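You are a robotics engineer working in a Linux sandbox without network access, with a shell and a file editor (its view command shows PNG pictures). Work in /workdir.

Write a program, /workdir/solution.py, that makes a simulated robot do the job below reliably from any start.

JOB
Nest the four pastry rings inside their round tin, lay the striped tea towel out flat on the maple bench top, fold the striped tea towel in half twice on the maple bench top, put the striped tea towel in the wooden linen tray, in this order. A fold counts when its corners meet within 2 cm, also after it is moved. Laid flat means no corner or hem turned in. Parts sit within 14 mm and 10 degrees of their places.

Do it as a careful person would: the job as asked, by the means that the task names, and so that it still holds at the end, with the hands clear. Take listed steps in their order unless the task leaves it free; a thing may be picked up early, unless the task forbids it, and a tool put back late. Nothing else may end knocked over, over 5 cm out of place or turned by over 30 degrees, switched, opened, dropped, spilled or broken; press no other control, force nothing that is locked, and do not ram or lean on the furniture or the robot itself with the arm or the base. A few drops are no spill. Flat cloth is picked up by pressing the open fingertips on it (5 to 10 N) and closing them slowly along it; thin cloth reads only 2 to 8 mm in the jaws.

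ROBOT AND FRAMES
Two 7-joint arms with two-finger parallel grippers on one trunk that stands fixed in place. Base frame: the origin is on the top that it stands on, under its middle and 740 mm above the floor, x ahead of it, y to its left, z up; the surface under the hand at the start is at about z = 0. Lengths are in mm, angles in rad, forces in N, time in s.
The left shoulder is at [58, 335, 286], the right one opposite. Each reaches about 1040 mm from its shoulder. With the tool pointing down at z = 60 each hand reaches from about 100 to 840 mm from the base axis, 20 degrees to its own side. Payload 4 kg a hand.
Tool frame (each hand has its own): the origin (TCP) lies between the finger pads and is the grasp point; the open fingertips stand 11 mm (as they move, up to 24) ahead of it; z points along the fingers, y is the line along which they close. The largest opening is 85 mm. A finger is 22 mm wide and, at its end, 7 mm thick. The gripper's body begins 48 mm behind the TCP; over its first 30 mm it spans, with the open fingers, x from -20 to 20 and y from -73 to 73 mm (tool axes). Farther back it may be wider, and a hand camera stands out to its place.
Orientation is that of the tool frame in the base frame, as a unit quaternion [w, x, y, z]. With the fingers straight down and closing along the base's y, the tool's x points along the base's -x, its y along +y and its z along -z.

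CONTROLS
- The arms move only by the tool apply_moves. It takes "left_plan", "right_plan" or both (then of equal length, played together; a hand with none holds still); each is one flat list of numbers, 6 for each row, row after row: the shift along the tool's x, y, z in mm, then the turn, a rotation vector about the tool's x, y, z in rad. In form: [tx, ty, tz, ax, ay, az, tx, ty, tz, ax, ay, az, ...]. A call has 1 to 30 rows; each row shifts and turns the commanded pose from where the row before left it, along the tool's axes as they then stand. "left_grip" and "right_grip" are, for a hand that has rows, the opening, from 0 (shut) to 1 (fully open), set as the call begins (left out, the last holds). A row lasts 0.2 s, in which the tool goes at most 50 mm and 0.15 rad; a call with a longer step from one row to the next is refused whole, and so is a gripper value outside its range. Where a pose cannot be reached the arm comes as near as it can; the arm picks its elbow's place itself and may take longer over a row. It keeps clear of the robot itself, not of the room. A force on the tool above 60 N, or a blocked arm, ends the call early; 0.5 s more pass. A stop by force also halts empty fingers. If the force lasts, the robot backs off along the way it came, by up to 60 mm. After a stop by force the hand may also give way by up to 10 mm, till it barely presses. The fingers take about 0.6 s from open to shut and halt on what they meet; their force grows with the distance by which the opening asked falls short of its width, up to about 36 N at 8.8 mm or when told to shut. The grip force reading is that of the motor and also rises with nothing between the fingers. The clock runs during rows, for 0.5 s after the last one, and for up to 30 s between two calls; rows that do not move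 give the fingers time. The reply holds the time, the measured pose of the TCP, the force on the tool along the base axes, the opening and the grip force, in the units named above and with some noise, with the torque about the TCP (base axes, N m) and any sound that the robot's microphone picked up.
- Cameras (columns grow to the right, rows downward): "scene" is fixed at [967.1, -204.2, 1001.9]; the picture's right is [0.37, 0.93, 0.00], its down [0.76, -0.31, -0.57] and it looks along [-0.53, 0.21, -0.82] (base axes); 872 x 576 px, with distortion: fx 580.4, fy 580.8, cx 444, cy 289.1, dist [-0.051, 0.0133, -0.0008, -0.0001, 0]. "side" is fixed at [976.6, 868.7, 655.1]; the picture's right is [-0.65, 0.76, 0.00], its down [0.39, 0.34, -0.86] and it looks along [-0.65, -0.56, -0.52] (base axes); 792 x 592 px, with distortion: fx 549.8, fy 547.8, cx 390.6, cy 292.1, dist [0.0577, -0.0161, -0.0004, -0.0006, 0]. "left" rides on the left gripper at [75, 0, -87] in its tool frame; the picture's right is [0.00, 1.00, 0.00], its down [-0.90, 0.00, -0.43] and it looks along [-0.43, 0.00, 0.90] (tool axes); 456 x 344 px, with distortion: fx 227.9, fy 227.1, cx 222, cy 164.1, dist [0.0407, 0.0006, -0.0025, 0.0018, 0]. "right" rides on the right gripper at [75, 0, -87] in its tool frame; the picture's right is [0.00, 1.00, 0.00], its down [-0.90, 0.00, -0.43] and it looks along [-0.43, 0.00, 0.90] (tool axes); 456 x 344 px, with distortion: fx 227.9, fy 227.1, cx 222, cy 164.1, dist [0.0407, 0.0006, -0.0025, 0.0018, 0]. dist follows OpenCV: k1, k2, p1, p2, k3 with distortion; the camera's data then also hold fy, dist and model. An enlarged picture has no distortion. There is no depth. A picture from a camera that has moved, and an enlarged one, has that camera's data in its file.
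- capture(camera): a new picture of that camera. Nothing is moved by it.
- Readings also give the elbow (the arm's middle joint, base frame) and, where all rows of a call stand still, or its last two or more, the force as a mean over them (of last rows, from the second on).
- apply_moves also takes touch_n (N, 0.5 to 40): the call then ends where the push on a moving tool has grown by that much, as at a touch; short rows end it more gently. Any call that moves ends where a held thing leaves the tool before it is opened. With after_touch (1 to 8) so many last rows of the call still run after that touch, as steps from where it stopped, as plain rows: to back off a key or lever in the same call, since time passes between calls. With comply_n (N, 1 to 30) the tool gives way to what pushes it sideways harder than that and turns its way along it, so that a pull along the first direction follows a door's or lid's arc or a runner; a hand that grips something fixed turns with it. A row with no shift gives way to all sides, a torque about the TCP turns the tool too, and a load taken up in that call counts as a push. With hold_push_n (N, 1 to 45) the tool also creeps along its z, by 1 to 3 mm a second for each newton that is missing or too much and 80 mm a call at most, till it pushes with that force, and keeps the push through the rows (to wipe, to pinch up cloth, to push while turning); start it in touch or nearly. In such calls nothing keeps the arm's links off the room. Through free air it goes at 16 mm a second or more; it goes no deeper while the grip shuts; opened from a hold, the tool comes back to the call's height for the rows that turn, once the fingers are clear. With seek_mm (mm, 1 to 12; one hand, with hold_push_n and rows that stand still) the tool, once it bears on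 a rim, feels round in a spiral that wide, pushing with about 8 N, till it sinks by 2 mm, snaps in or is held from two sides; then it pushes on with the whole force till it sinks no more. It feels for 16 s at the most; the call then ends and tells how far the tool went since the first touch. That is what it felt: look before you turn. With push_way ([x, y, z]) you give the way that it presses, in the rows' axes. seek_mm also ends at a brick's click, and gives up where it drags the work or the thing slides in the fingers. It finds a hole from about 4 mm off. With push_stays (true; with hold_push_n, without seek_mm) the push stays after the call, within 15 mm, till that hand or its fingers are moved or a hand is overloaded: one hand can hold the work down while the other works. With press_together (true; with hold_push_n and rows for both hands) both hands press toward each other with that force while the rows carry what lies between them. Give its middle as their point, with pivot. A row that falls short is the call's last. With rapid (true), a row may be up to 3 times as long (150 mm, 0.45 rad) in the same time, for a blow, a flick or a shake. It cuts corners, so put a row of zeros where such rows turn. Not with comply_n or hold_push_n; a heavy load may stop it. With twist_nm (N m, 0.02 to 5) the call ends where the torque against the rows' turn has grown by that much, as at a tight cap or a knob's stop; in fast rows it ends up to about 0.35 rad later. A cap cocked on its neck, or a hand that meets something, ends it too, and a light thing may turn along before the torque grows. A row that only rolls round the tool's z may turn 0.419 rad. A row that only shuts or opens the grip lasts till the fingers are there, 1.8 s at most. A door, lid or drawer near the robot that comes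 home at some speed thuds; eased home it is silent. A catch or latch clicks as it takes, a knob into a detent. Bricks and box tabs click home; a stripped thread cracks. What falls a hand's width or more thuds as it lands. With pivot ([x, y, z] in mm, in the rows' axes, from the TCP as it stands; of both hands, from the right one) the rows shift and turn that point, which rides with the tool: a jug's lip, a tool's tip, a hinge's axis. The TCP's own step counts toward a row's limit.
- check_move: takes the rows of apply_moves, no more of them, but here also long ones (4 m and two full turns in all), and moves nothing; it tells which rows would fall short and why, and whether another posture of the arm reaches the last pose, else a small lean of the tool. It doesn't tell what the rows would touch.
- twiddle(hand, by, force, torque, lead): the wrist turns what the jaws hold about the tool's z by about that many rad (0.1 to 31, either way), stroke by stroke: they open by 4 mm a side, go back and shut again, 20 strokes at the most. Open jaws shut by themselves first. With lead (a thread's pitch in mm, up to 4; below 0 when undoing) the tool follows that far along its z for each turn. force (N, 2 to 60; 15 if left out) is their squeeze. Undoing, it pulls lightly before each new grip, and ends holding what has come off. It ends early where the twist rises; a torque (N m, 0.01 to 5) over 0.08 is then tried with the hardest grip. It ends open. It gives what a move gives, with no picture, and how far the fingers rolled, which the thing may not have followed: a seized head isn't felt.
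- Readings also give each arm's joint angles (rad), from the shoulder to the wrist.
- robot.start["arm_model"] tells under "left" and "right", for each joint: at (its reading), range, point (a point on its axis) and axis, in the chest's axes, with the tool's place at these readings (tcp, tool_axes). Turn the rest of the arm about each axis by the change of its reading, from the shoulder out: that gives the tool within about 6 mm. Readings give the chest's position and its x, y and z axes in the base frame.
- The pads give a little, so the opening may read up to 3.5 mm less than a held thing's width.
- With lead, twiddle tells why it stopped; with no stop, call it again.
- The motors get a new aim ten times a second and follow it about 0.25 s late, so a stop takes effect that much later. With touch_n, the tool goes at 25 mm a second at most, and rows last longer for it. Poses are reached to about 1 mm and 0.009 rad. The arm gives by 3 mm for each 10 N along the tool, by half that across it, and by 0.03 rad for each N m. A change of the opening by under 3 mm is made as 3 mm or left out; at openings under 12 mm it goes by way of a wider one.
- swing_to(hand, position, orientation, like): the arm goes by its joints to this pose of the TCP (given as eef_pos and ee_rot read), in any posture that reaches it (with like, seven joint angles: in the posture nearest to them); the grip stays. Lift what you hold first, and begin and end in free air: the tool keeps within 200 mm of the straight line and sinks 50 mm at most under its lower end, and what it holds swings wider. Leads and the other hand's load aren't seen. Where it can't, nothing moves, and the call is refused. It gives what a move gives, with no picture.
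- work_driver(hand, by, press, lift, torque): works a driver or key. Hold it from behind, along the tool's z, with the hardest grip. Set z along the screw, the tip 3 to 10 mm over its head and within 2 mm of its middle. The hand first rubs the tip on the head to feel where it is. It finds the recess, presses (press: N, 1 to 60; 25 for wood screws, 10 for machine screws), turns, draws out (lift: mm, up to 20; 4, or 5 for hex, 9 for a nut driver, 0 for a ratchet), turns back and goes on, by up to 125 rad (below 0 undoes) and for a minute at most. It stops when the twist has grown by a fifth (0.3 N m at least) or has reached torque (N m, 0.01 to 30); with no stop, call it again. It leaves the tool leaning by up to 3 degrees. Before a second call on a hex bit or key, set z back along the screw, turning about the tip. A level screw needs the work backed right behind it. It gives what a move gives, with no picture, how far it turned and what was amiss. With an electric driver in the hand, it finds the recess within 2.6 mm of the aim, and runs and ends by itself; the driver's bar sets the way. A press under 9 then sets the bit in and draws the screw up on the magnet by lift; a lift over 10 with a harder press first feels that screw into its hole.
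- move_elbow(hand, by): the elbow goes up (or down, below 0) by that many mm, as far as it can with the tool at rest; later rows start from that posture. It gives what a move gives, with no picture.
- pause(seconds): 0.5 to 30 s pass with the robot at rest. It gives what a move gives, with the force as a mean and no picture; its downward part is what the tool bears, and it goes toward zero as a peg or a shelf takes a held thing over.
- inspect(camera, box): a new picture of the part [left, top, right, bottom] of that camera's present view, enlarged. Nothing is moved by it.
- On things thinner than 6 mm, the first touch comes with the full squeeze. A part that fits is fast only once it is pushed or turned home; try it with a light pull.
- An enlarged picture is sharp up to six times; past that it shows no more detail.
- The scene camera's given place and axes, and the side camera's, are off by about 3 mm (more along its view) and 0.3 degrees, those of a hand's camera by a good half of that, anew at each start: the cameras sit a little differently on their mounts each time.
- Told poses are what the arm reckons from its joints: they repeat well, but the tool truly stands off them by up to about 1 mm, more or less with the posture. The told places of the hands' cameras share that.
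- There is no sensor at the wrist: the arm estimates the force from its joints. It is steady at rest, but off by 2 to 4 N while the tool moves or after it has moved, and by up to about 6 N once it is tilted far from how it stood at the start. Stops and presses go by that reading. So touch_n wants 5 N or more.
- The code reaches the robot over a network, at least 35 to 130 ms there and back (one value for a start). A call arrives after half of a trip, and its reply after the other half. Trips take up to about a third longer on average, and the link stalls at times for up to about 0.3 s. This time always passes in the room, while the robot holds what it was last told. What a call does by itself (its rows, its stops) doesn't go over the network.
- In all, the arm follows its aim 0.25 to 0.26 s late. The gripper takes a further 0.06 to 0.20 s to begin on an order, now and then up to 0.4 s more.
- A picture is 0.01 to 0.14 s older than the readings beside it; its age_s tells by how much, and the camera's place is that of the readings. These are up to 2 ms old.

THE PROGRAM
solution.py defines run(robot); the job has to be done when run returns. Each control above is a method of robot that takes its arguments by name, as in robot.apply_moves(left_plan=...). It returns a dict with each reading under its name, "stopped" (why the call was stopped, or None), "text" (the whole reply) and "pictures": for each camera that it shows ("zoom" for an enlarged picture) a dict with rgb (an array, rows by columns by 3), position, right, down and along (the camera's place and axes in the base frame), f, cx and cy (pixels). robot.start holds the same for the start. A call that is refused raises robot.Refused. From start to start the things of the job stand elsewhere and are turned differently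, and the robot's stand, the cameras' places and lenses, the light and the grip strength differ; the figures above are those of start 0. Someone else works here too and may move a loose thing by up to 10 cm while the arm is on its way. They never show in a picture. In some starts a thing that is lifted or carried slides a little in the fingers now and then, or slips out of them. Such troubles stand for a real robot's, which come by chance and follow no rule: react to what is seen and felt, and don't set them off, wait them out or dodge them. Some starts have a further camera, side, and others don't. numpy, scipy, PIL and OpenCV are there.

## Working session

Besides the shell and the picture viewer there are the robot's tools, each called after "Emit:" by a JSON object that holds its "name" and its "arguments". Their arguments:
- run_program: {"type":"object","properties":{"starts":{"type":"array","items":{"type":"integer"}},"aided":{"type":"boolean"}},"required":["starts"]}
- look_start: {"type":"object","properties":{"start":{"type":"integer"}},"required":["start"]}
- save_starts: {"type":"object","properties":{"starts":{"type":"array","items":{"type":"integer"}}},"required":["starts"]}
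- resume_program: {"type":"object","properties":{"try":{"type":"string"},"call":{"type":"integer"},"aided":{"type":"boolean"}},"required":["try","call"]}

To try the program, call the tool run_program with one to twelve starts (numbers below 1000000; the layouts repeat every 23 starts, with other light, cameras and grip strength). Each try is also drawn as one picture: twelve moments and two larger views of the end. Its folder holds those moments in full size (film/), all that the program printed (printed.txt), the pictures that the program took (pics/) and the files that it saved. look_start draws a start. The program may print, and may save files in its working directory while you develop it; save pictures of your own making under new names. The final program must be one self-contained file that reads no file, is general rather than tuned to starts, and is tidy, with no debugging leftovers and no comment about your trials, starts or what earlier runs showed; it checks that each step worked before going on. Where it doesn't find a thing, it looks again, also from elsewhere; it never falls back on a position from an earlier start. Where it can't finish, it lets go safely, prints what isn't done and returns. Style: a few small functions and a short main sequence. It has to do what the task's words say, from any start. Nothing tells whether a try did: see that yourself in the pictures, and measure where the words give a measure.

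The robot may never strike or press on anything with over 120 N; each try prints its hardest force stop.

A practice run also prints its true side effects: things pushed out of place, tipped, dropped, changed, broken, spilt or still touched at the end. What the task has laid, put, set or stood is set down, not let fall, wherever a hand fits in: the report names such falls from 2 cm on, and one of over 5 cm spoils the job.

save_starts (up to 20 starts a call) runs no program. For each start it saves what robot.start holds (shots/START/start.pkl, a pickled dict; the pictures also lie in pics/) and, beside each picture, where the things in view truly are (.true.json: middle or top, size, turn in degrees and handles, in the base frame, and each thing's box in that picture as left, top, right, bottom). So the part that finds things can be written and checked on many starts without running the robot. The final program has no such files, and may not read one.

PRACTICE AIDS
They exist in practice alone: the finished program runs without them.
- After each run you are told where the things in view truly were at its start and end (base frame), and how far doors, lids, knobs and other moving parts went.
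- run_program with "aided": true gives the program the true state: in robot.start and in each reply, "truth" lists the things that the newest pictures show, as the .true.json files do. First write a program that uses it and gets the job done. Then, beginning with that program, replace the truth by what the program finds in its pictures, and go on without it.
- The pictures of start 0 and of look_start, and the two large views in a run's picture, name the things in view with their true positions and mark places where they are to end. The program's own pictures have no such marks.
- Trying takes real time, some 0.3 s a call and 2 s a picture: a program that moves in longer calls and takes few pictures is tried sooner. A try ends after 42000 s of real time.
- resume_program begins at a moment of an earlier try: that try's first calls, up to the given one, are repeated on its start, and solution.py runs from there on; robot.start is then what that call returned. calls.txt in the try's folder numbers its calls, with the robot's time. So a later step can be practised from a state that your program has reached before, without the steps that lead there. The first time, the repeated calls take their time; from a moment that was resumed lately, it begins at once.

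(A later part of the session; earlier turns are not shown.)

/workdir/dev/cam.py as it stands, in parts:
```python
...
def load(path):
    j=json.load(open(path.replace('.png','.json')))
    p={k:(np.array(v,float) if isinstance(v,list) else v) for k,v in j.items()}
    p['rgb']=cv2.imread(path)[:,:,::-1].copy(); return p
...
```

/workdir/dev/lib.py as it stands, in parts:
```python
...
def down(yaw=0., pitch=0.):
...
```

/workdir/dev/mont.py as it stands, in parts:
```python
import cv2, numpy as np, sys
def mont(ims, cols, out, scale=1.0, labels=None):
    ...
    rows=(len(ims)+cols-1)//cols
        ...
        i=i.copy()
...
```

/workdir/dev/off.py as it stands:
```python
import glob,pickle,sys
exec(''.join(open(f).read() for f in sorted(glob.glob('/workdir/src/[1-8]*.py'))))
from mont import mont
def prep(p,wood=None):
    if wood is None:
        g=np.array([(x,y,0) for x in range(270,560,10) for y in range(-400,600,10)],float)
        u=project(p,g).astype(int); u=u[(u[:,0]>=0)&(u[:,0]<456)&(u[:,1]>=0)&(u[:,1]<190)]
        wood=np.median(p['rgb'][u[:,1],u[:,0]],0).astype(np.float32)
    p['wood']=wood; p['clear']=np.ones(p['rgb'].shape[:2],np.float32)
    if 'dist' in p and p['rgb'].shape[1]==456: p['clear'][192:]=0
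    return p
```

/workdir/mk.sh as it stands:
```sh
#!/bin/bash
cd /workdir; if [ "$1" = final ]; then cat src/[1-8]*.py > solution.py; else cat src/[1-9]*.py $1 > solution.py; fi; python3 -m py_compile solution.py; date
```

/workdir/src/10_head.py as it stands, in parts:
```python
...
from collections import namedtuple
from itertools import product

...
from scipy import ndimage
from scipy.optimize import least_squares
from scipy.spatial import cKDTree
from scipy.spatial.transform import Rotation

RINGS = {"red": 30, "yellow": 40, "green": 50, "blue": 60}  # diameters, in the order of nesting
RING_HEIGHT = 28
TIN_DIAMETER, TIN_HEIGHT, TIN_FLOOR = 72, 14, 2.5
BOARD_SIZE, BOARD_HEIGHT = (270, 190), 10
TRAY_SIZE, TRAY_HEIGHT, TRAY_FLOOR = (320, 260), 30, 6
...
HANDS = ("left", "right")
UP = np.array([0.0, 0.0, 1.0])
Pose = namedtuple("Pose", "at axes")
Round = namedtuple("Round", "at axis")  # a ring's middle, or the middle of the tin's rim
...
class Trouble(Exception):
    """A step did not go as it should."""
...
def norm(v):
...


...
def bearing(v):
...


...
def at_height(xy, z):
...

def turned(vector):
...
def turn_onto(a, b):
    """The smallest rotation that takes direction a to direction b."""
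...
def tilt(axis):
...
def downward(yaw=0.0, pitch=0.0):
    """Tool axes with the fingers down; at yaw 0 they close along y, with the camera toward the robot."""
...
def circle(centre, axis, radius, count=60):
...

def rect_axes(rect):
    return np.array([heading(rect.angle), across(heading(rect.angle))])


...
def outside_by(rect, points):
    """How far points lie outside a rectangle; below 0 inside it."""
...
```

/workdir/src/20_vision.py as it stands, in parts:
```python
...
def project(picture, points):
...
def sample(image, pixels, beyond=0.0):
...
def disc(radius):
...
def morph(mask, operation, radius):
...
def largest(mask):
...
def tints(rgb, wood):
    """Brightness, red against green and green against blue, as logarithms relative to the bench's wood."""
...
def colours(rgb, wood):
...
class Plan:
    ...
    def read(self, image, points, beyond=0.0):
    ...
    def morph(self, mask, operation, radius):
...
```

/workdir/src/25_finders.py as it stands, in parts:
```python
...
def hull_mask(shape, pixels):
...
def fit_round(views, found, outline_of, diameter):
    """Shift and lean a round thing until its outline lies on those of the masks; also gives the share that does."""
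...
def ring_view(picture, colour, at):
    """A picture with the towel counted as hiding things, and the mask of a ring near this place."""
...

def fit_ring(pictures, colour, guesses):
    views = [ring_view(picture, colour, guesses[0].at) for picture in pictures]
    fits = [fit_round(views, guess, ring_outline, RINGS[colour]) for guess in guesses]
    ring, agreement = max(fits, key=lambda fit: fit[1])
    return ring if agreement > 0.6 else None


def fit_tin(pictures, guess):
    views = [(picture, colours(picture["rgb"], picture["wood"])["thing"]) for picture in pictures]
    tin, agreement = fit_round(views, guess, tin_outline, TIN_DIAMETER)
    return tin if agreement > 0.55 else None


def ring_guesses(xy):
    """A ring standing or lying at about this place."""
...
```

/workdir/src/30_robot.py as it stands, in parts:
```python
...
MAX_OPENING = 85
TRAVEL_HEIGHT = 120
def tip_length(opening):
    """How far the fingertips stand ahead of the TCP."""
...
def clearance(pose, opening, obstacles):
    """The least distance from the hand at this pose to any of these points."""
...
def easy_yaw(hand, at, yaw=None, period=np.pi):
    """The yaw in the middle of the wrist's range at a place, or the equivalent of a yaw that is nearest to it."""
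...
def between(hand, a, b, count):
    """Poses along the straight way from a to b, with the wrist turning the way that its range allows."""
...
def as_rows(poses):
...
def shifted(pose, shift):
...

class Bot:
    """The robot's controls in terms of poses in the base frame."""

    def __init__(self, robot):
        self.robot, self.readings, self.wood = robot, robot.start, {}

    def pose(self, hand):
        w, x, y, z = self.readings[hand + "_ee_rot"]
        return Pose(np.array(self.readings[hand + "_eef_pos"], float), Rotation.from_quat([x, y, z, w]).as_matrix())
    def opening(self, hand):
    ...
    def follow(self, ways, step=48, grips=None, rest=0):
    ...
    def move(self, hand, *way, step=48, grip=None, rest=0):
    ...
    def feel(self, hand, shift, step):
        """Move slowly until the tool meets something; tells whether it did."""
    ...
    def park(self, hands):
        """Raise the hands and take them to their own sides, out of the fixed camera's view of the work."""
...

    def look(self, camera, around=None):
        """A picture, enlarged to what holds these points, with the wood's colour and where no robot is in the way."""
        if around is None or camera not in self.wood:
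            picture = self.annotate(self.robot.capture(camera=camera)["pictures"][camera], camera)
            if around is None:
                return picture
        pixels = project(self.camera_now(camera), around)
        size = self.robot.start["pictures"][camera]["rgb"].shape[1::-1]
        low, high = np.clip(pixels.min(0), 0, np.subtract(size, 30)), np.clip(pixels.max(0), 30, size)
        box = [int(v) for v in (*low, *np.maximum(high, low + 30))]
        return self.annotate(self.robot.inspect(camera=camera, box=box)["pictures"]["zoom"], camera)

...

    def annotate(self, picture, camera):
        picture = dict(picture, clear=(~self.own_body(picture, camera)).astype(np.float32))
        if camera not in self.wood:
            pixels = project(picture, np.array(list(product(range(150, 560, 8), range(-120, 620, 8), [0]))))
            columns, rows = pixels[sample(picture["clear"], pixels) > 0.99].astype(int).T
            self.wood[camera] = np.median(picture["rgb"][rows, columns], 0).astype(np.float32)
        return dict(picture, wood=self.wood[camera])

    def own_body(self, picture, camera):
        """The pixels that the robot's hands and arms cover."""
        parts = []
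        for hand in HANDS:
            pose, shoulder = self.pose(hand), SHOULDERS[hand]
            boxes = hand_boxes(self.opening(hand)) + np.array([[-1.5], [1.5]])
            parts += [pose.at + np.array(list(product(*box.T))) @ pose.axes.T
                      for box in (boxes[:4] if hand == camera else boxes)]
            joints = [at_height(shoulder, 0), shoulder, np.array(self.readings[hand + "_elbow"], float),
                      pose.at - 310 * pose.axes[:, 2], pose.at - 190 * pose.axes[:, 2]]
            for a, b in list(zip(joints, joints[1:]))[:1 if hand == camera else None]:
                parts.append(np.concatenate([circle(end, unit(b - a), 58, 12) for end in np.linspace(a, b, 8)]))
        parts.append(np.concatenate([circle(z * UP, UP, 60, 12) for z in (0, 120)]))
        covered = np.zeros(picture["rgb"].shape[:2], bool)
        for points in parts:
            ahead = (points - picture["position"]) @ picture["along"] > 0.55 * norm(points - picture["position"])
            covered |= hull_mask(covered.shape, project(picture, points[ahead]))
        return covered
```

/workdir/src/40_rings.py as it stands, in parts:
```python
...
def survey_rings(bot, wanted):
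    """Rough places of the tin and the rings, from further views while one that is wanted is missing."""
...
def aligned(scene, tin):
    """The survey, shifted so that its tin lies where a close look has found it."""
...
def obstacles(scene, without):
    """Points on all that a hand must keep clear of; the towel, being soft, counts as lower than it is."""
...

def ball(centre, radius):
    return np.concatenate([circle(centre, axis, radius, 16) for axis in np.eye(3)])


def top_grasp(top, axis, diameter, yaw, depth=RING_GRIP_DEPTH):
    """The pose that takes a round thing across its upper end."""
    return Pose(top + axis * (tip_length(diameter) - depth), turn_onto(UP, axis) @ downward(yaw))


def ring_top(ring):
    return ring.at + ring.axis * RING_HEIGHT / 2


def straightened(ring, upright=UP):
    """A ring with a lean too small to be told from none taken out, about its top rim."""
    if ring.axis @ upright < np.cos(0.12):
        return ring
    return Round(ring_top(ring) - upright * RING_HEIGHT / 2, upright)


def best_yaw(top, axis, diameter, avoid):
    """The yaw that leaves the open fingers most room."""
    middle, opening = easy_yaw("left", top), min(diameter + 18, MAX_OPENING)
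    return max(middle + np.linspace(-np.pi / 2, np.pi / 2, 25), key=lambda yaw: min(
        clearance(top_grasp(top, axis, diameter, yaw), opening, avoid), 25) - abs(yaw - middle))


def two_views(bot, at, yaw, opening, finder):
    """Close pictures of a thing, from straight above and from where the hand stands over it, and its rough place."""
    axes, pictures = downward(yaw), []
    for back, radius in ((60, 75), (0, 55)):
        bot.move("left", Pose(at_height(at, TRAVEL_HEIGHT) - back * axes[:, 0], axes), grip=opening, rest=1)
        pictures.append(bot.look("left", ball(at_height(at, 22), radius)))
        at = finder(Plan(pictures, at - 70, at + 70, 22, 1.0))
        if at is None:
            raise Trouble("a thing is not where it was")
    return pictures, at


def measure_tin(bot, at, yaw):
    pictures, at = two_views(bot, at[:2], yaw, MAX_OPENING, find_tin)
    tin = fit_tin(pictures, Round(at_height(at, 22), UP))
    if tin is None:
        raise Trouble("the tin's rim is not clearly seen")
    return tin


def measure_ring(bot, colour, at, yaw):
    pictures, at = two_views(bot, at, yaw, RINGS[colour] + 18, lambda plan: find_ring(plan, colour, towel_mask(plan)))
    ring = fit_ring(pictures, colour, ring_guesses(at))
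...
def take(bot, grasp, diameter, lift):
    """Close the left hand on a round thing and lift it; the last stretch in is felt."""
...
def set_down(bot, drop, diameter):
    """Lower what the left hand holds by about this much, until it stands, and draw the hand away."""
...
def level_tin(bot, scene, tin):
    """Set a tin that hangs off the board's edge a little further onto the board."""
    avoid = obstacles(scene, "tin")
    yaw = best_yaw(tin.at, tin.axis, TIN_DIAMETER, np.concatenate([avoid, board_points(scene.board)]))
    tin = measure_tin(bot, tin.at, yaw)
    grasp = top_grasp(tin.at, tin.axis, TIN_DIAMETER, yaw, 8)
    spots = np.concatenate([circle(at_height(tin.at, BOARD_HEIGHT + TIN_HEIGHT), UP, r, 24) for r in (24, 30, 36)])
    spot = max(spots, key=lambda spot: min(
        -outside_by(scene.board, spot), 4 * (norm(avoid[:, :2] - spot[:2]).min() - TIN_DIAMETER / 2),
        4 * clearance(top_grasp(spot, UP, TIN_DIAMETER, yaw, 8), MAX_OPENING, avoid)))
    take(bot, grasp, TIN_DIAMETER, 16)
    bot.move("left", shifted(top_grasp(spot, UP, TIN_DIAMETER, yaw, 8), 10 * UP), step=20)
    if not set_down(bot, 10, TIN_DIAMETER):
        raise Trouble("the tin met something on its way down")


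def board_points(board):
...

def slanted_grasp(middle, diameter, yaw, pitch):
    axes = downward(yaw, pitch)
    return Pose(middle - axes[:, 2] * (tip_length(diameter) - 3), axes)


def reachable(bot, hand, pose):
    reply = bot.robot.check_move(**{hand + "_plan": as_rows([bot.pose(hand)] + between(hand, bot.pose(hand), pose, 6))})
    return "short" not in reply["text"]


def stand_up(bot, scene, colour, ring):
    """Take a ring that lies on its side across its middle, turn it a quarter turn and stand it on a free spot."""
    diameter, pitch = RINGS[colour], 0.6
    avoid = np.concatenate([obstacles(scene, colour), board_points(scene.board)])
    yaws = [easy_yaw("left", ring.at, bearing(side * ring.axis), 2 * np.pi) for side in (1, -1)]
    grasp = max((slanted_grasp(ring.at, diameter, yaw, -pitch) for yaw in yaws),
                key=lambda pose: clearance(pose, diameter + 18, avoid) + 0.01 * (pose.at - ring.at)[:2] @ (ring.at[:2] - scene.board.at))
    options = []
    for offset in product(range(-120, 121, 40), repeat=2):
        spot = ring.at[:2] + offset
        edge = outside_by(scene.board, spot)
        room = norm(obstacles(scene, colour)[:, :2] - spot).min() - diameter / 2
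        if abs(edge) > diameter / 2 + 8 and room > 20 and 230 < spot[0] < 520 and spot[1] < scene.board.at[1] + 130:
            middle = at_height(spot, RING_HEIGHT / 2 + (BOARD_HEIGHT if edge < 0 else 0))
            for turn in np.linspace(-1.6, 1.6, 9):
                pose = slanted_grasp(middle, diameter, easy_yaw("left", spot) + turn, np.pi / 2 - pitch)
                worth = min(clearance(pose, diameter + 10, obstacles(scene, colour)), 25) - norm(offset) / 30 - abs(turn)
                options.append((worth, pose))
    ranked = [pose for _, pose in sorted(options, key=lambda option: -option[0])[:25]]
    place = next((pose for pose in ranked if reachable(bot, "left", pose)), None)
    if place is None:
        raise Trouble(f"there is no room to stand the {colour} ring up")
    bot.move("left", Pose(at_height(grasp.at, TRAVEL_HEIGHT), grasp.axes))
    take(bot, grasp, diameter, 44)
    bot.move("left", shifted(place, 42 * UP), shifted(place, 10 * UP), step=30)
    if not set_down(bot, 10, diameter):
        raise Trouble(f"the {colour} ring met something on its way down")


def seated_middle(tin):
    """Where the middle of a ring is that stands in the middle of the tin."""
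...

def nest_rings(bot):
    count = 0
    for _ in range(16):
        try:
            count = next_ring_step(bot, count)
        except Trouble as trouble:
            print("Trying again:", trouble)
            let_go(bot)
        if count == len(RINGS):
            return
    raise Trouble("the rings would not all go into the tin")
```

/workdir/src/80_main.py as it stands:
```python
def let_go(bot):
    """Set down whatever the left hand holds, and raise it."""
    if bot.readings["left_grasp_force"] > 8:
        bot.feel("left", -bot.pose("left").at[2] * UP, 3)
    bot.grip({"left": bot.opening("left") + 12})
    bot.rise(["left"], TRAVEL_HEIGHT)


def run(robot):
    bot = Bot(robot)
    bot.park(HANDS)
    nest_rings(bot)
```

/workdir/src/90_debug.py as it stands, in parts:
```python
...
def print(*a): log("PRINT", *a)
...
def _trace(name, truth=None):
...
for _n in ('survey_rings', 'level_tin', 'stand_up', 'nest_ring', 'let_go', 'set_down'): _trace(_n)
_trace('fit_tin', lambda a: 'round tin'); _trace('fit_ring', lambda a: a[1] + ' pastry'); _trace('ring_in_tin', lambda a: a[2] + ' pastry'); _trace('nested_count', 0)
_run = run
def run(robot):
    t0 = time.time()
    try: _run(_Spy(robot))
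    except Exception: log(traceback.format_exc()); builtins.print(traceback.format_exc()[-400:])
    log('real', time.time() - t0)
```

View /workdir/v/a.png

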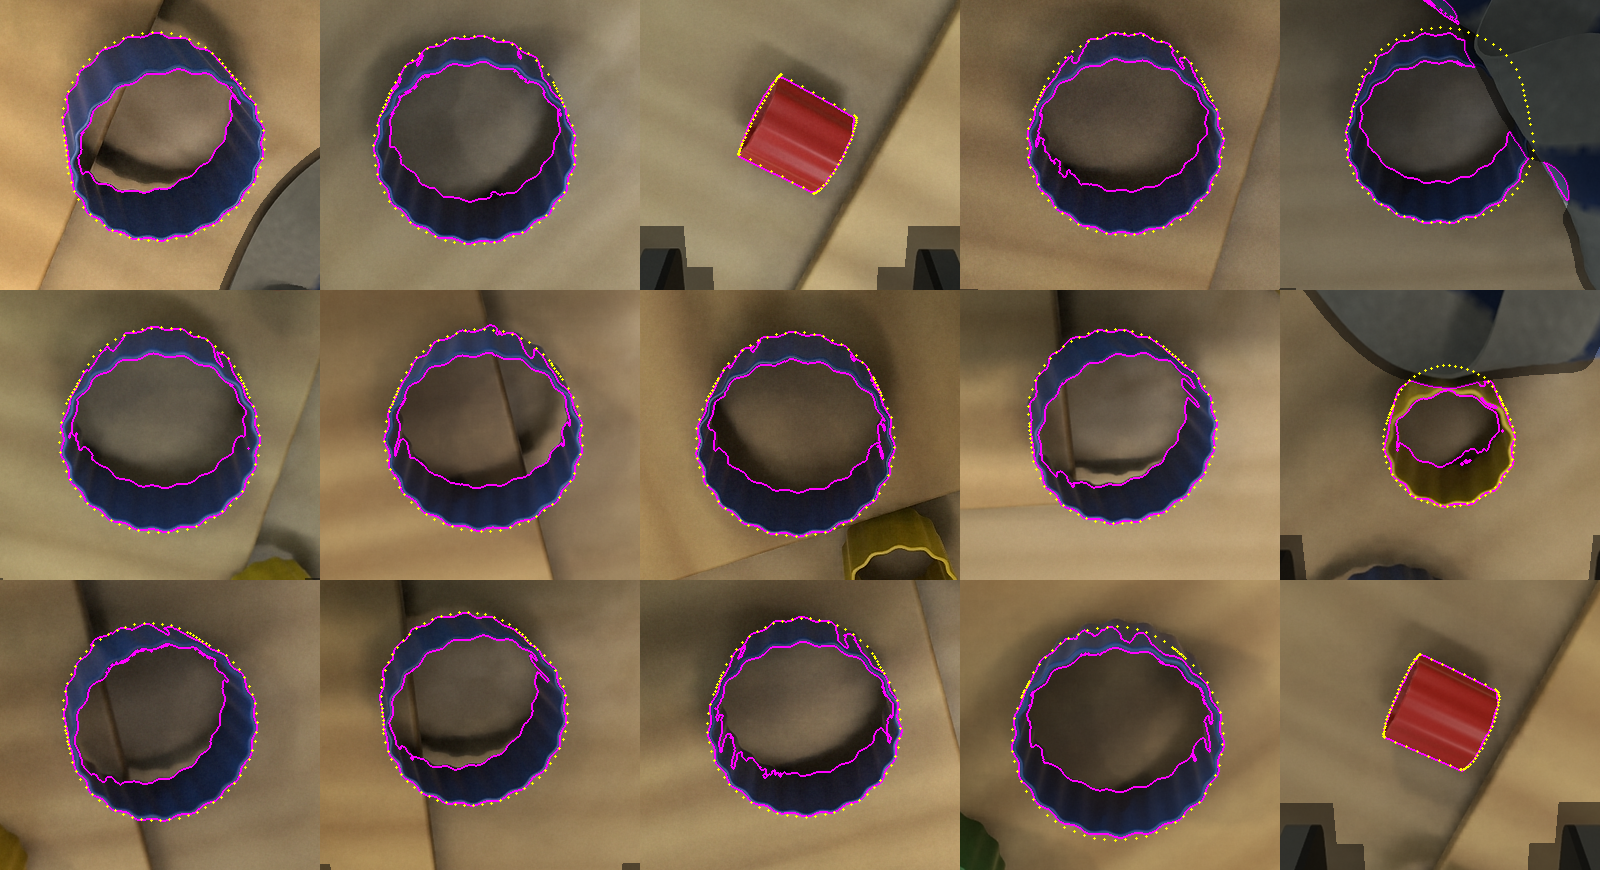

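```bash
cd /workdir; cat > dev/s6.py <<'E'
import sys,json,time; sys.path.insert(0,'/workdir/dev')
from off import *
def rim_fit(views, ring, diameter):
    shines=[]
    for p,mask in views:
        mm=p['f']/norm(ring.at-p['position'])
        light=tints(p['rgb'],p['wood'])[0]
        own=np.where(mask,light,-4).astype(np.float32)
        ridge=(own-cv2.morphologyEx(np.where(mask,light,cv2.dilate(own,disc(3*mm))*0+np.median(light[mask])).astype(np.float32),cv2.MORPH_OPEN,disc(1.5*mm))).clip(0,0.4)
        shines.append(cv2.GaussianBlur(ridge,(0,0),0.9*mm))
    top=ring.at+ring.axis*14; sides=turn_onto(UP,ring.axis)[:,:2]/20
    def miss(c):
        pts=circle(top+c[:3],turned(sides@c[3:])@ring.axis,diameter/2-1.4,90)
        return np.concatenate([np.sqrt(0.41-sample(s,project(p,pts))) for (p,_),s in zip(views,shines)])
    from scipy.optimize import minimize
    c=minimize(lambda c:np.sum(miss(c)**2),np.zeros(5),method='Powell',options=dict(xtol=1e-2,ftol=1e-5)).x
    ax=turned(sides@c[3:])@ring.axis
    return Round(top+c[:3]-14*ax,ax),shines
ims=[]
for f in sorted(glob.glob('/workdir/runs/010_*/data.pkl')):
    D=pickle.load(open(f,'rb')); out=[f.split('/')[3][4:]]
    for c in RINGS:
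        if c not in D: out.append('missing'); continue
        ps,at=D[c]; t=D[c+'_true'][0]
        if t['tilt']>80: continue
        views=[ring_view(p,c,at_height(at,20)) for p in ps]
        r0,a=fit_round(views,ring_guesses(at)[0],ring_outline,RINGS[c])
        r,sh=rim_fit(views,r0,RINGS[c])
        e=r.at-t['centre']
        out.append(f"{c[0]}{np.round(e).astype(int).tolist()} t{np.degrees(tilt(r0.axis)):.0f}>{np.degrees(tilt(r.axis)):.0f}/{t['tilt']}")
        if f.split('/')[3][4:] in('start2','start7','start14'):
            im=cv2.cvtColor((sh[1]*900).clip(0,255).astype(np.uint8),cv2.COLOR_GRAY2BGR)
            for u in project(ps[1],circle(r.at+14*r.axis,r.axis,RINGS[c]/2-1.4,30)): cv2.circle(im,tuple(np.round(u).astype(int)),1,(0,0,255),-1)
            ims.append(im[40:330,70:390])
    print(' | '.join(out))
mont(ims,4,'/workdir/v/a.png',0.8)
E
time python3 dev/s6.py
```

```text
start0 | r[1, 2, -1] t4>4/0 | y[1, 2, -2] t4>5/0 | g[1, 1, 0] t5>1/0 | b[1, 3, 0] t11>15/14
start11 | y[-2, 0, -4] t4>2/0 | g[-1, -1, -1] t4>1/0 | b[-2, 0, -2] t2>0/0
start13 | r[1, 0, -4] t3>4/0 | y[0, 1, -5] t3>0/0 | g[0, 1, -3] t3>1/0 | b[0, 0, -3] t3>1/0
start14 | r[1, -1, -3] t3>1/0 | y[0, 0, -4] t3>2/0 | g[1, -1, -2] t2>1/0 | b[-1, 0, -3] t9>2/0
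start16 | r[2, -2, -1] t4>3/0 | y[1, -1, -1] t17>20/18 | g[1, 0, 0] t4>1/0 | b[2, -1, -1] t4>1/0
start17 | r[1, 2, -1] t3>4/0 | y[1, 1, -2] t4>2/0 | g[1, 1, 0] t3>1/0 | b[0, 2, -1] t4>0/0
start18 | r[1, 1, -1] t4>5/0 | y[0, -1, -2] t2>1/0 | g[1, 0, -1] t14>18/19 | b[0, 1, -1] t4>1/0
start2 | r[1, 1, -4] t3>4/0 | y[1, 0, -3] t8>3/0 | g[1, 1, -2] t3>1/0 | b[1, 0, -3] t10>12/13
start22 | r[-1, 0, -3] t3>3/0 | y[0, -1, -3] t4>3/0 | g[0, -1, -2] t12>19/19 | b[-1, 0, -3] t12>13/14
start5 | r[-1, -4, -4] t3>5/0 | y[-3, -3, -5] t2>1/0 | g[-4, -3, -4] t4>1/0 | b[-5, 0, -5] t9>12/12
start6 | r[-1, -2, -5] t4>4/0 | y[-1, 3, -5] t5>3/0 | missing | b[-4, 0, -5] t4>0/0
start7 | y[-1, 1, -3] t4>2/0 | g[0, 0, 0] t2>1/0 | b[-1, 1, -1] t10>0/0
real	0m10.237s
user	0m10.251s
sys	0m0.123s
```

View /workdir/v/a.png

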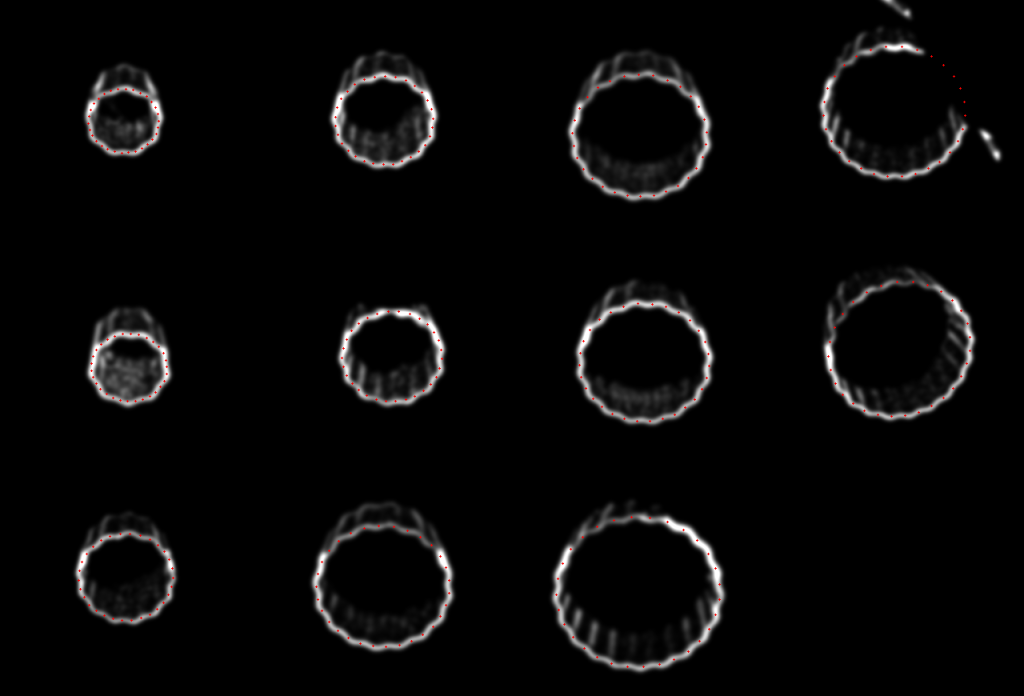

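```bash
cd /workdir; python3 - <<'E'
s=open('src/10_head.py').read()
s=s.replace("import least_squares","import least_squares, minimize").replace("from scipy.spatial import cKDTree\n","")
s=s.replace('''def rect_axes''','''def ball(centre, radius):
    return np.concatenate([circle(centre, axis, radius, 16) for axis in np.eye(3)])


def rect_axes''')
open('src/10_head.py','w').write(s)

s=open('src/25_finders.py').read()
a=s.index('def fit_ring'); b=s.index('def fit_tin')
s=s[:a]+'''def ring_top(ring):
    return ring.at + ring.axis * RING_HEIGHT / 2


def rim_shine(picture, mask, at):
    """For each pixel, how much it stands out as a thin bright line within a ring's mask, from 0 to 1."""
    millimetre = picture["f"] / norm(at - picture["position"])
    light = tints(picture["rgb"], picture["wood"])[0]
    light = np.where(mask, light, np.median(light[mask]) if mask.any() else 0).astype(np.float32)
    ridge = cv2.morphologyEx(light, cv2.MORPH_TOPHAT, disc(1.5 * millimetre)) * mask
    return picture, cv2.GaussianBlur(ridge.clip(0, 0.4) / 0.4, (0, 0), 0.9 * millimetre)


def shine_on(shines, points):
    return np.concatenate([sample(shine, project(picture, points)) for picture, shine in shines], -1)


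def fit_rim(views, ring, diameter):
    """Shift and lean a standing ring until its top edge lies on the bright line in the pictures."""
    shines, sides = [rim_shine(*view, ring.at) for view in views], turn_onto(UP, ring.axis)[:, :2] / 20

    def changed(change):
        axis = turned(sides @ change[3:]) @ ring.axis
        return Round(ring_top(ring) + change[:3] - axis * RING_HEIGHT / 2, axis)

    def dullness(change):
        trial = changed(change)
        return -np.sqrt(shine_on(shines, circle(ring_top(trial), trial.axis, diameter / 2 - RIM_INSET, 90)) + 0.1).mean()

    return changed(minimize(dullness, np.zeros(5), method="Powell", bounds=None, options={"xtol": 0.01, "ftol": 1e-5}).x)


def fit_ring(pictures, colour, guesses):
    views = [ring_view(picture, colour, guesses[0].at) for picture in pictures]
    fits = [fit_round(views, guess, ring_outline, RINGS[colour]) for guess in guesses]
    ring, agreement = max(fits, key=lambda fit: fit[1])
    if agreement < 0.6:
        return None
    return fit_rim(views, ring, RINGS[colour]) if tilt(ring.axis) < 0.8 else ring


def ring_in_tin(pictures, tin, colour):
    """A ring as it stands upright on the tin's floor, if it does."""
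    top = tin.at + (TIN_FLOOR - TIN_HEIGHT + RING_HEIGHT) * UP
    shines = [rim_shine(picture, colours(picture["rgb"], picture["wood"])[colour], top) for picture in pictures]
    span = np.arange(-1, 1.01, 0.025) * (TIN_DIAMETER - RINGS[colour]) / 2
    tops = top + at_height(np.array(list(product(span, span))), 0)
    shine = shine_on(shines, tops[:, None] + circle(0 * UP, UP, RINGS[colour] / 2 - RIM_INSET))
    best = np.argmax(np.sqrt(shine + 0.1).mean(-1))
    return Round(tops[best] - RING_HEIGHT / 2 * UP, UP) if np.mean(shine[best] > 0.12) > 0.8 else None


'''+s[b:]
s=s.replace(', bounds=None','')
open('src/25_finders.py','w').write(s)
s=open('src/10_head.py').read()
s=s.replace("RING_HEIGHT = 28\n","RING_HEIGHT = 28\nRIM_INSET = 1.4  # from a ring's outside to the middle of its fluted edge\n")
open('src/10_head.py','w').write(s)

s=open('src/30_robot.py').read()
s=s.replace('''class Bot:''','''def mount_error(picture, pose, opening):
    """How far a hand camera sits from its told place, in the tool frame, by where it sees the open fingertips."""
    dark = morph(tints(picture["rgb"], picture["wood"])[0] < -0.85, cv2.MORPH_OPEN, 2)
    marks = np.array([[[x, side * opening / 2, tip_length(opening)] for x in (10.5, -8.0)] for side in (-1, 1)])
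    seen = []
    for side, (front, _) in zip((-1, 1), marks):
        window = hull_mask(dark.shape, project(picture, ball(pose.at + pose.axes @ (front - [10, 0, 0]), 20)))
        rows, columns = np.nonzero(largest(dark & window))
        seen.append([rows.min(initial=1000), side * (side * columns).min(initial=1000)])

    def misses(error):
        pixels = project(picture, pose.at + (marks - error) @ pose.axes.T)
        return (np.stack([pixels[:, 0, 1], pixels[:, 1, 0]], -1) - seen).ravel()

    fit = least_squares(misses, np.zeros(3))
    return fit.x if norm(fit.x) < 10 and norm(fit.fun) < 6 else np.zeros(3)


class Bot:''')
s=s.replace("self.robot, self.readings, self.wood = robot, robot.start, {}","self.robot, self.readings, self.wood, self.mounts = robot, robot.start, {}, {}")
s=s.replace('''    def look(self''','''    def calibrate(self):
        """Have each hand's camera look at its own fingertips against the bare back of the bench."""
        places = {"left": np.array([280.0, 230.0, 220.0]), "right": np.array([280.0, -230.0, 220.0])}
        self.follow({hand: [Pose(at, downward(-np.pi))] for hand, at in places.items()},
                    grips={hand: MAX_OPENING for hand in HANDS}, rest=2)
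        for hand in HANDS:
            pose = self.pose(hand)
            tips = pose.at + np.array(list(product((-25, 25), (-55, 55), [11]))) @ pose.axes.T
            self.mounts[hand] = mount_error(self.look(hand, tips), pose, self.opening(hand))

    def look(self''')
a=s.index('    def annotate'); b=s.index('    def own_body')
s=s[:a]+'''    def annotate(self, picture, camera):
        if camera in self.mounts:
            picture = dict(picture, position=picture["position"] + self.pose(camera).axes @ self.mounts[camera])
        picture = dict(picture, clear=(~self.own_body(picture, camera)).astype(np.float32))
        if camera not in self.wood:
            pixels = project(picture, np.array(list(product(range(120, 560, 6), range(-120, 400, 6), [0]))))
            columns, rows = pixels[sample(picture["clear"], pixels) > 0.99].astype(int).T
            rgb = picture["rgb"][rows, columns].astype(np.float32)
            warmth = rgb[:, 0] / (rgb[:, 2] + 1)
            self.wood[camera] = np.median(rgb[warmth > 0.85 * np.percentile(warmth, 70)], 0)
        return dict(picture, wood=self.wood[camera])

'''+s[b:]
open('src/30_robot.py','w').write(s)

s=open('src/40_rings.py').read()
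a=s.index('def ball('); b=s.index('def top_grasp'); s=s[:a]+s[b:]
a=s.index('def ring_top('); b=s.index('def straightened'); s=s[:a]+s[b:]
s=s.replace("np.cos(0.12)","np.cos(0.14)")
s=s.replace('''    for back, radius in ((60, 75), (0, 55)):
        bot.move("left", Pose(at_height(at, TRAVEL_HEIGHT) - back * axes[:, 0], axes), grip=opening, rest=1)''','''    for back, z, radius in ((65, TRAVEL_HEIGHT + 40, 75), (0, TRAVEL_HEIGHT, 55)):
        bot.move("left", Pose(at_height(at, z) - back * axes[:, 0], axes), grip=opening, rest=1)''')
s=s.replace('''        raise Trouble("the tin's rim is not clearly seen")
    return tin''','''        raise Trouble("the tin's rim is not clearly seen")
    return tin, pictures''')
s=s.replace("    tin = measure_tin(bot, tin.at, yaw)\n","    tin, _ = measure_tin(bot, tin.at, yaw)\n")
a=s.index('def slanted_grasp'); b=s.index('def nest_rings')
s=s[:a]+'''def slanted_grasp(middle, diameter, yaw, pitch):
    axes = downward(yaw, pitch)
    return Pose(middle - axes[:, 2] * (tip_length(diameter) - 3), axes)


def first_reachable(bot, poses, purpose):
    for pose in poses[:25]:
        rows = as_rows([bot.pose("left")] + between("left", bot.pose("left"), pose, 6))
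        if "short" not in bot.robot.check_move(left_plan=rows)["text"]:
            return pose
    raise Trouble("there is no room to " + purpose)


def free_spots(scene, colour, near):
    """Where the middle of a ring would be on level spots with room around them, the nearest first."""
    radius, others = RINGS[colour] / 2, obstacles(scene, colour)[:, :2]
    spots = sorted((near[:2] + offset for offset in product(range(-160, 161, 20), repeat=2)),
                   key=lambda spot: norm(spot - near[:2]))
    return [at_height(spot, RING_HEIGHT / 2 + BOARD_HEIGHT * (outside_by(scene.board, spot) < 0)) for spot in spots
            if abs(outside_by(scene.board, spot)) > radius + 15 and norm(others - spot).min() > radius + 25
            and 310 < spot[0] < 520 and spot[1] < scene.board.at[1] + 130]


def stand_up(bot, scene, colour, ring):
    """Take a ring that lies on its side across its middle, turn it a quarter turn and stand it on a free spot."""
    diameter, pitch, others = RINGS[colour], 0.6, obstacles(scene, colour)
    avoid = np.concatenate([others, board_points(scene.board)])
    grasps = [slanted_grasp(ring.at, diameter, bearing(side * ring.axis), -pitch) for side in (1, -1)]
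    grasp = first_reachable(bot, sorted(grasps, key=lambda pose: -clearance(pose, diameter + 18, avoid)),
                            f"take the {colour} ring")
    places = [slanted_grasp(spot, diameter, easy_yaw("left", spot) + turn, np.pi / 2 - pitch)
              for spot in free_spots(scene, colour, ring.at)[:12:2] for turn in (0, -0.7, 0.7, -1.4, 1.4)]
    place = first_reachable(bot, [pose for pose in places if clearance(pose, diameter + 10, avoid) > 5
                                  and clearance(pose, diameter + 10, others) > 15], f"stand the {colour} ring up")
    bot.move("left", Pose(at_height(grasp.at, TRAVEL_HEIGHT), grasp.axes))
    take(bot, grasp, diameter, 44)
    bot.move("left", shifted(place, 42 * UP), shifted(place, 10 * UP), step=30)
    if not set_down(bot, 10, diameter):
        raise Trouble(f"the {colour} ring met something on its way down")


def nested_rings(pictures, tin):
    """The rings that stand inside one another in the tin, from the smallest on, as far as there is none missing."""
    rings = list(takewhile(bool, (ring_in_tin(pictures, tin, colour) for colour in RINGS)))
    return rings[:-1] if rings and norm((rings[-1].at - tin.at)[:2]) > 12 else rings


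def tin_from_above(bot, tin, inner):
    """With the left camera over the tin: the tin and the ring that stands outermost in it, as they are now."""
    picture = bot.look("left", ball(tin.at, 50))
    found = fit_tin([picture], tin)
    if found is None:
        raise Trouble("the tin is not where it was")
    ray = found.at - picture["position"]
    tin = Round(picture["position"] + ray * (tin.at - picture["position"])[2] / ray[2], UP)
    ring = ring_in_tin([picture], tin, inner) if inner else tin
    if ring is None:
        raise Trouble(f"the {inner} ring is no longer in the tin")
    return tin, ring


def held_ring(bot, colour, in_hand):
    """The ring in the left hand, seen where it is now; in_hand is where it should be in the tool frame."""
    pose = bot.pose("left")
    guess = Round(pose.at + pose.axes @ in_hand.at, pose.axes @ in_hand.axis)
    ring = fit_ring([bot.look("left", ball(guess.at, RINGS[colour] / 2 + 22))], colour, [guess])
    if ring is None:
        raise Trouble(f"the {colour} ring is not in the hand")
    return straightened(ring, guess.axis)


def lower_into_tin(bot, colour, in_hand, tin):
    """Lower the held ring around the smaller ones, draw them with it to the tin's middle and set it down."""
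    level = turn_onto(downward() @ in_hand.axis, UP)
    axes = turned(UP * easy_yaw("left", tin.at)) @ level @ downward()
    hover = tin.at + (TIN_FLOOR - TIN_HEIGHT + 1.5 * RING_HEIGHT + 6) * UP
    bot.move("left", Pose(hover - axes @ in_hand.at - 68 * axes[:, 0], axes), rest=1)
    tin, inner = tin_from_above(bot, tin, dict(zip(list(RINGS)[1:], RINGS)).get(colour))
    held, pose = held_ring(bot, colour, in_hand), bot.pose("left")
    turn = turn_onto(held.axis, UP)
    above = Pose(at_height(inner.at, hover[2]) + turn @ (pose.at - held.at), turn @ pose.axes)
    bot.move("left", above, step=30, rest=1)
    bot.move("left", above)
    if bot.feel("left", -17 * UP, 3):
        bot.move("left", above)
        return False
    bot.move("left", shifted(above, at_height(tin.at - inner.at, -17)), step=3)
    if set_down(bot, RING_HEIGHT + 6 - 17, RINGS[colour]):
        return True
    bot.move("left", shifted(bot.pose("left"), 20 * UP))
    return False


def nest_ring(bot, scene, colour, ring, yaw, tin):
    """Carry a standing ring to the tin, low, and put it in; if it does not go in, stand it on a free spot."""
    grasp = top_grasp(ring_top(ring), ring.axis, RINGS[colour], yaw)
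    in_hand = Round((ring.at - grasp.at) @ grasp.axes, ring.axis @ grasp.axes)
    carry = BOARD_HEIGHT + 1.5 * RING_HEIGHT + 9
    take(bot, grasp, RINGS[colour], carry - ring.at[2])
    try:
        if not any(lower_into_tin(bot, colour, in_hand, tin) for _ in range(2)):
            raise Trouble(f"the {colour} ring does not go down into the tin")
    except Trouble:
        for spot in free_spots(scene, colour, ring.at)[:1]:
            bot.move("left", Pose(at_height(spot, carry + in_hand.at[2]), downward(easy_yaw("left", spot))))
        raise


def next_ring_step(bot, count):
    """Level the tin, stand the next ring up or nest it, whichever is due; gives how many rings should be nested."""
    colour = list(RINGS)[min(count, len(RINGS) - 1)]
    scene = survey_rings(bot, colour)
    tin, pictures = measure_tin(bot, scene.tin, easy_yaw("left", scene.tin))
    scene = aligned(scene, tin)
    if tilt(tin.axis) > 0.1:
        level_tin(bot, scene, tin)
        return count
    nested = len(nested_rings(pictures, tin))
    if nested != count:
        return nested
    if nested == len(RINGS):
        return None
    yaw = best_yaw(at_height(scene.rings[colour], 34), UP, RINGS[colour], obstacles(scene, colour))
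    ring = measure_ring(bot, colour, scene.rings[colour], yaw)
    if tilt(ring.axis) > 0.8:
        stand_up(bot, scene, colour, ring)
        return count
    nest_ring(bot, scene, colour, ring, yaw, tin)
    return count + 1


'''+s[b:]
s=s.replace("        if count == len(RINGS):\n","        if count is None:\n")
open('src/40_rings.py','w').write(s)
s=open('src/10_head.py').read().replace("from itertools import product","from itertools import product, takewhile")
open('src/10_head.py','w').write(s)
s=open('src/80_main.py').read().replace("    bot.park(HANDS)","    bot.calibrate()\n    bot.park(HANDS)")
open('src/80_main.py','w').write(s)
s=open('src/90_debug.py').read().replace("_trace('nested_count', 0)","_trace('mount_error', 0); _trace('lower_into_tin')").replace("builtins.print(traceback.format_exc()[-400:])","builtins.print(traceback.format_exc()[-150:])")
open('src/90_debug.py','w').write(s)
E
./mk.sh
```

```text
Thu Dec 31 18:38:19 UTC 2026
```

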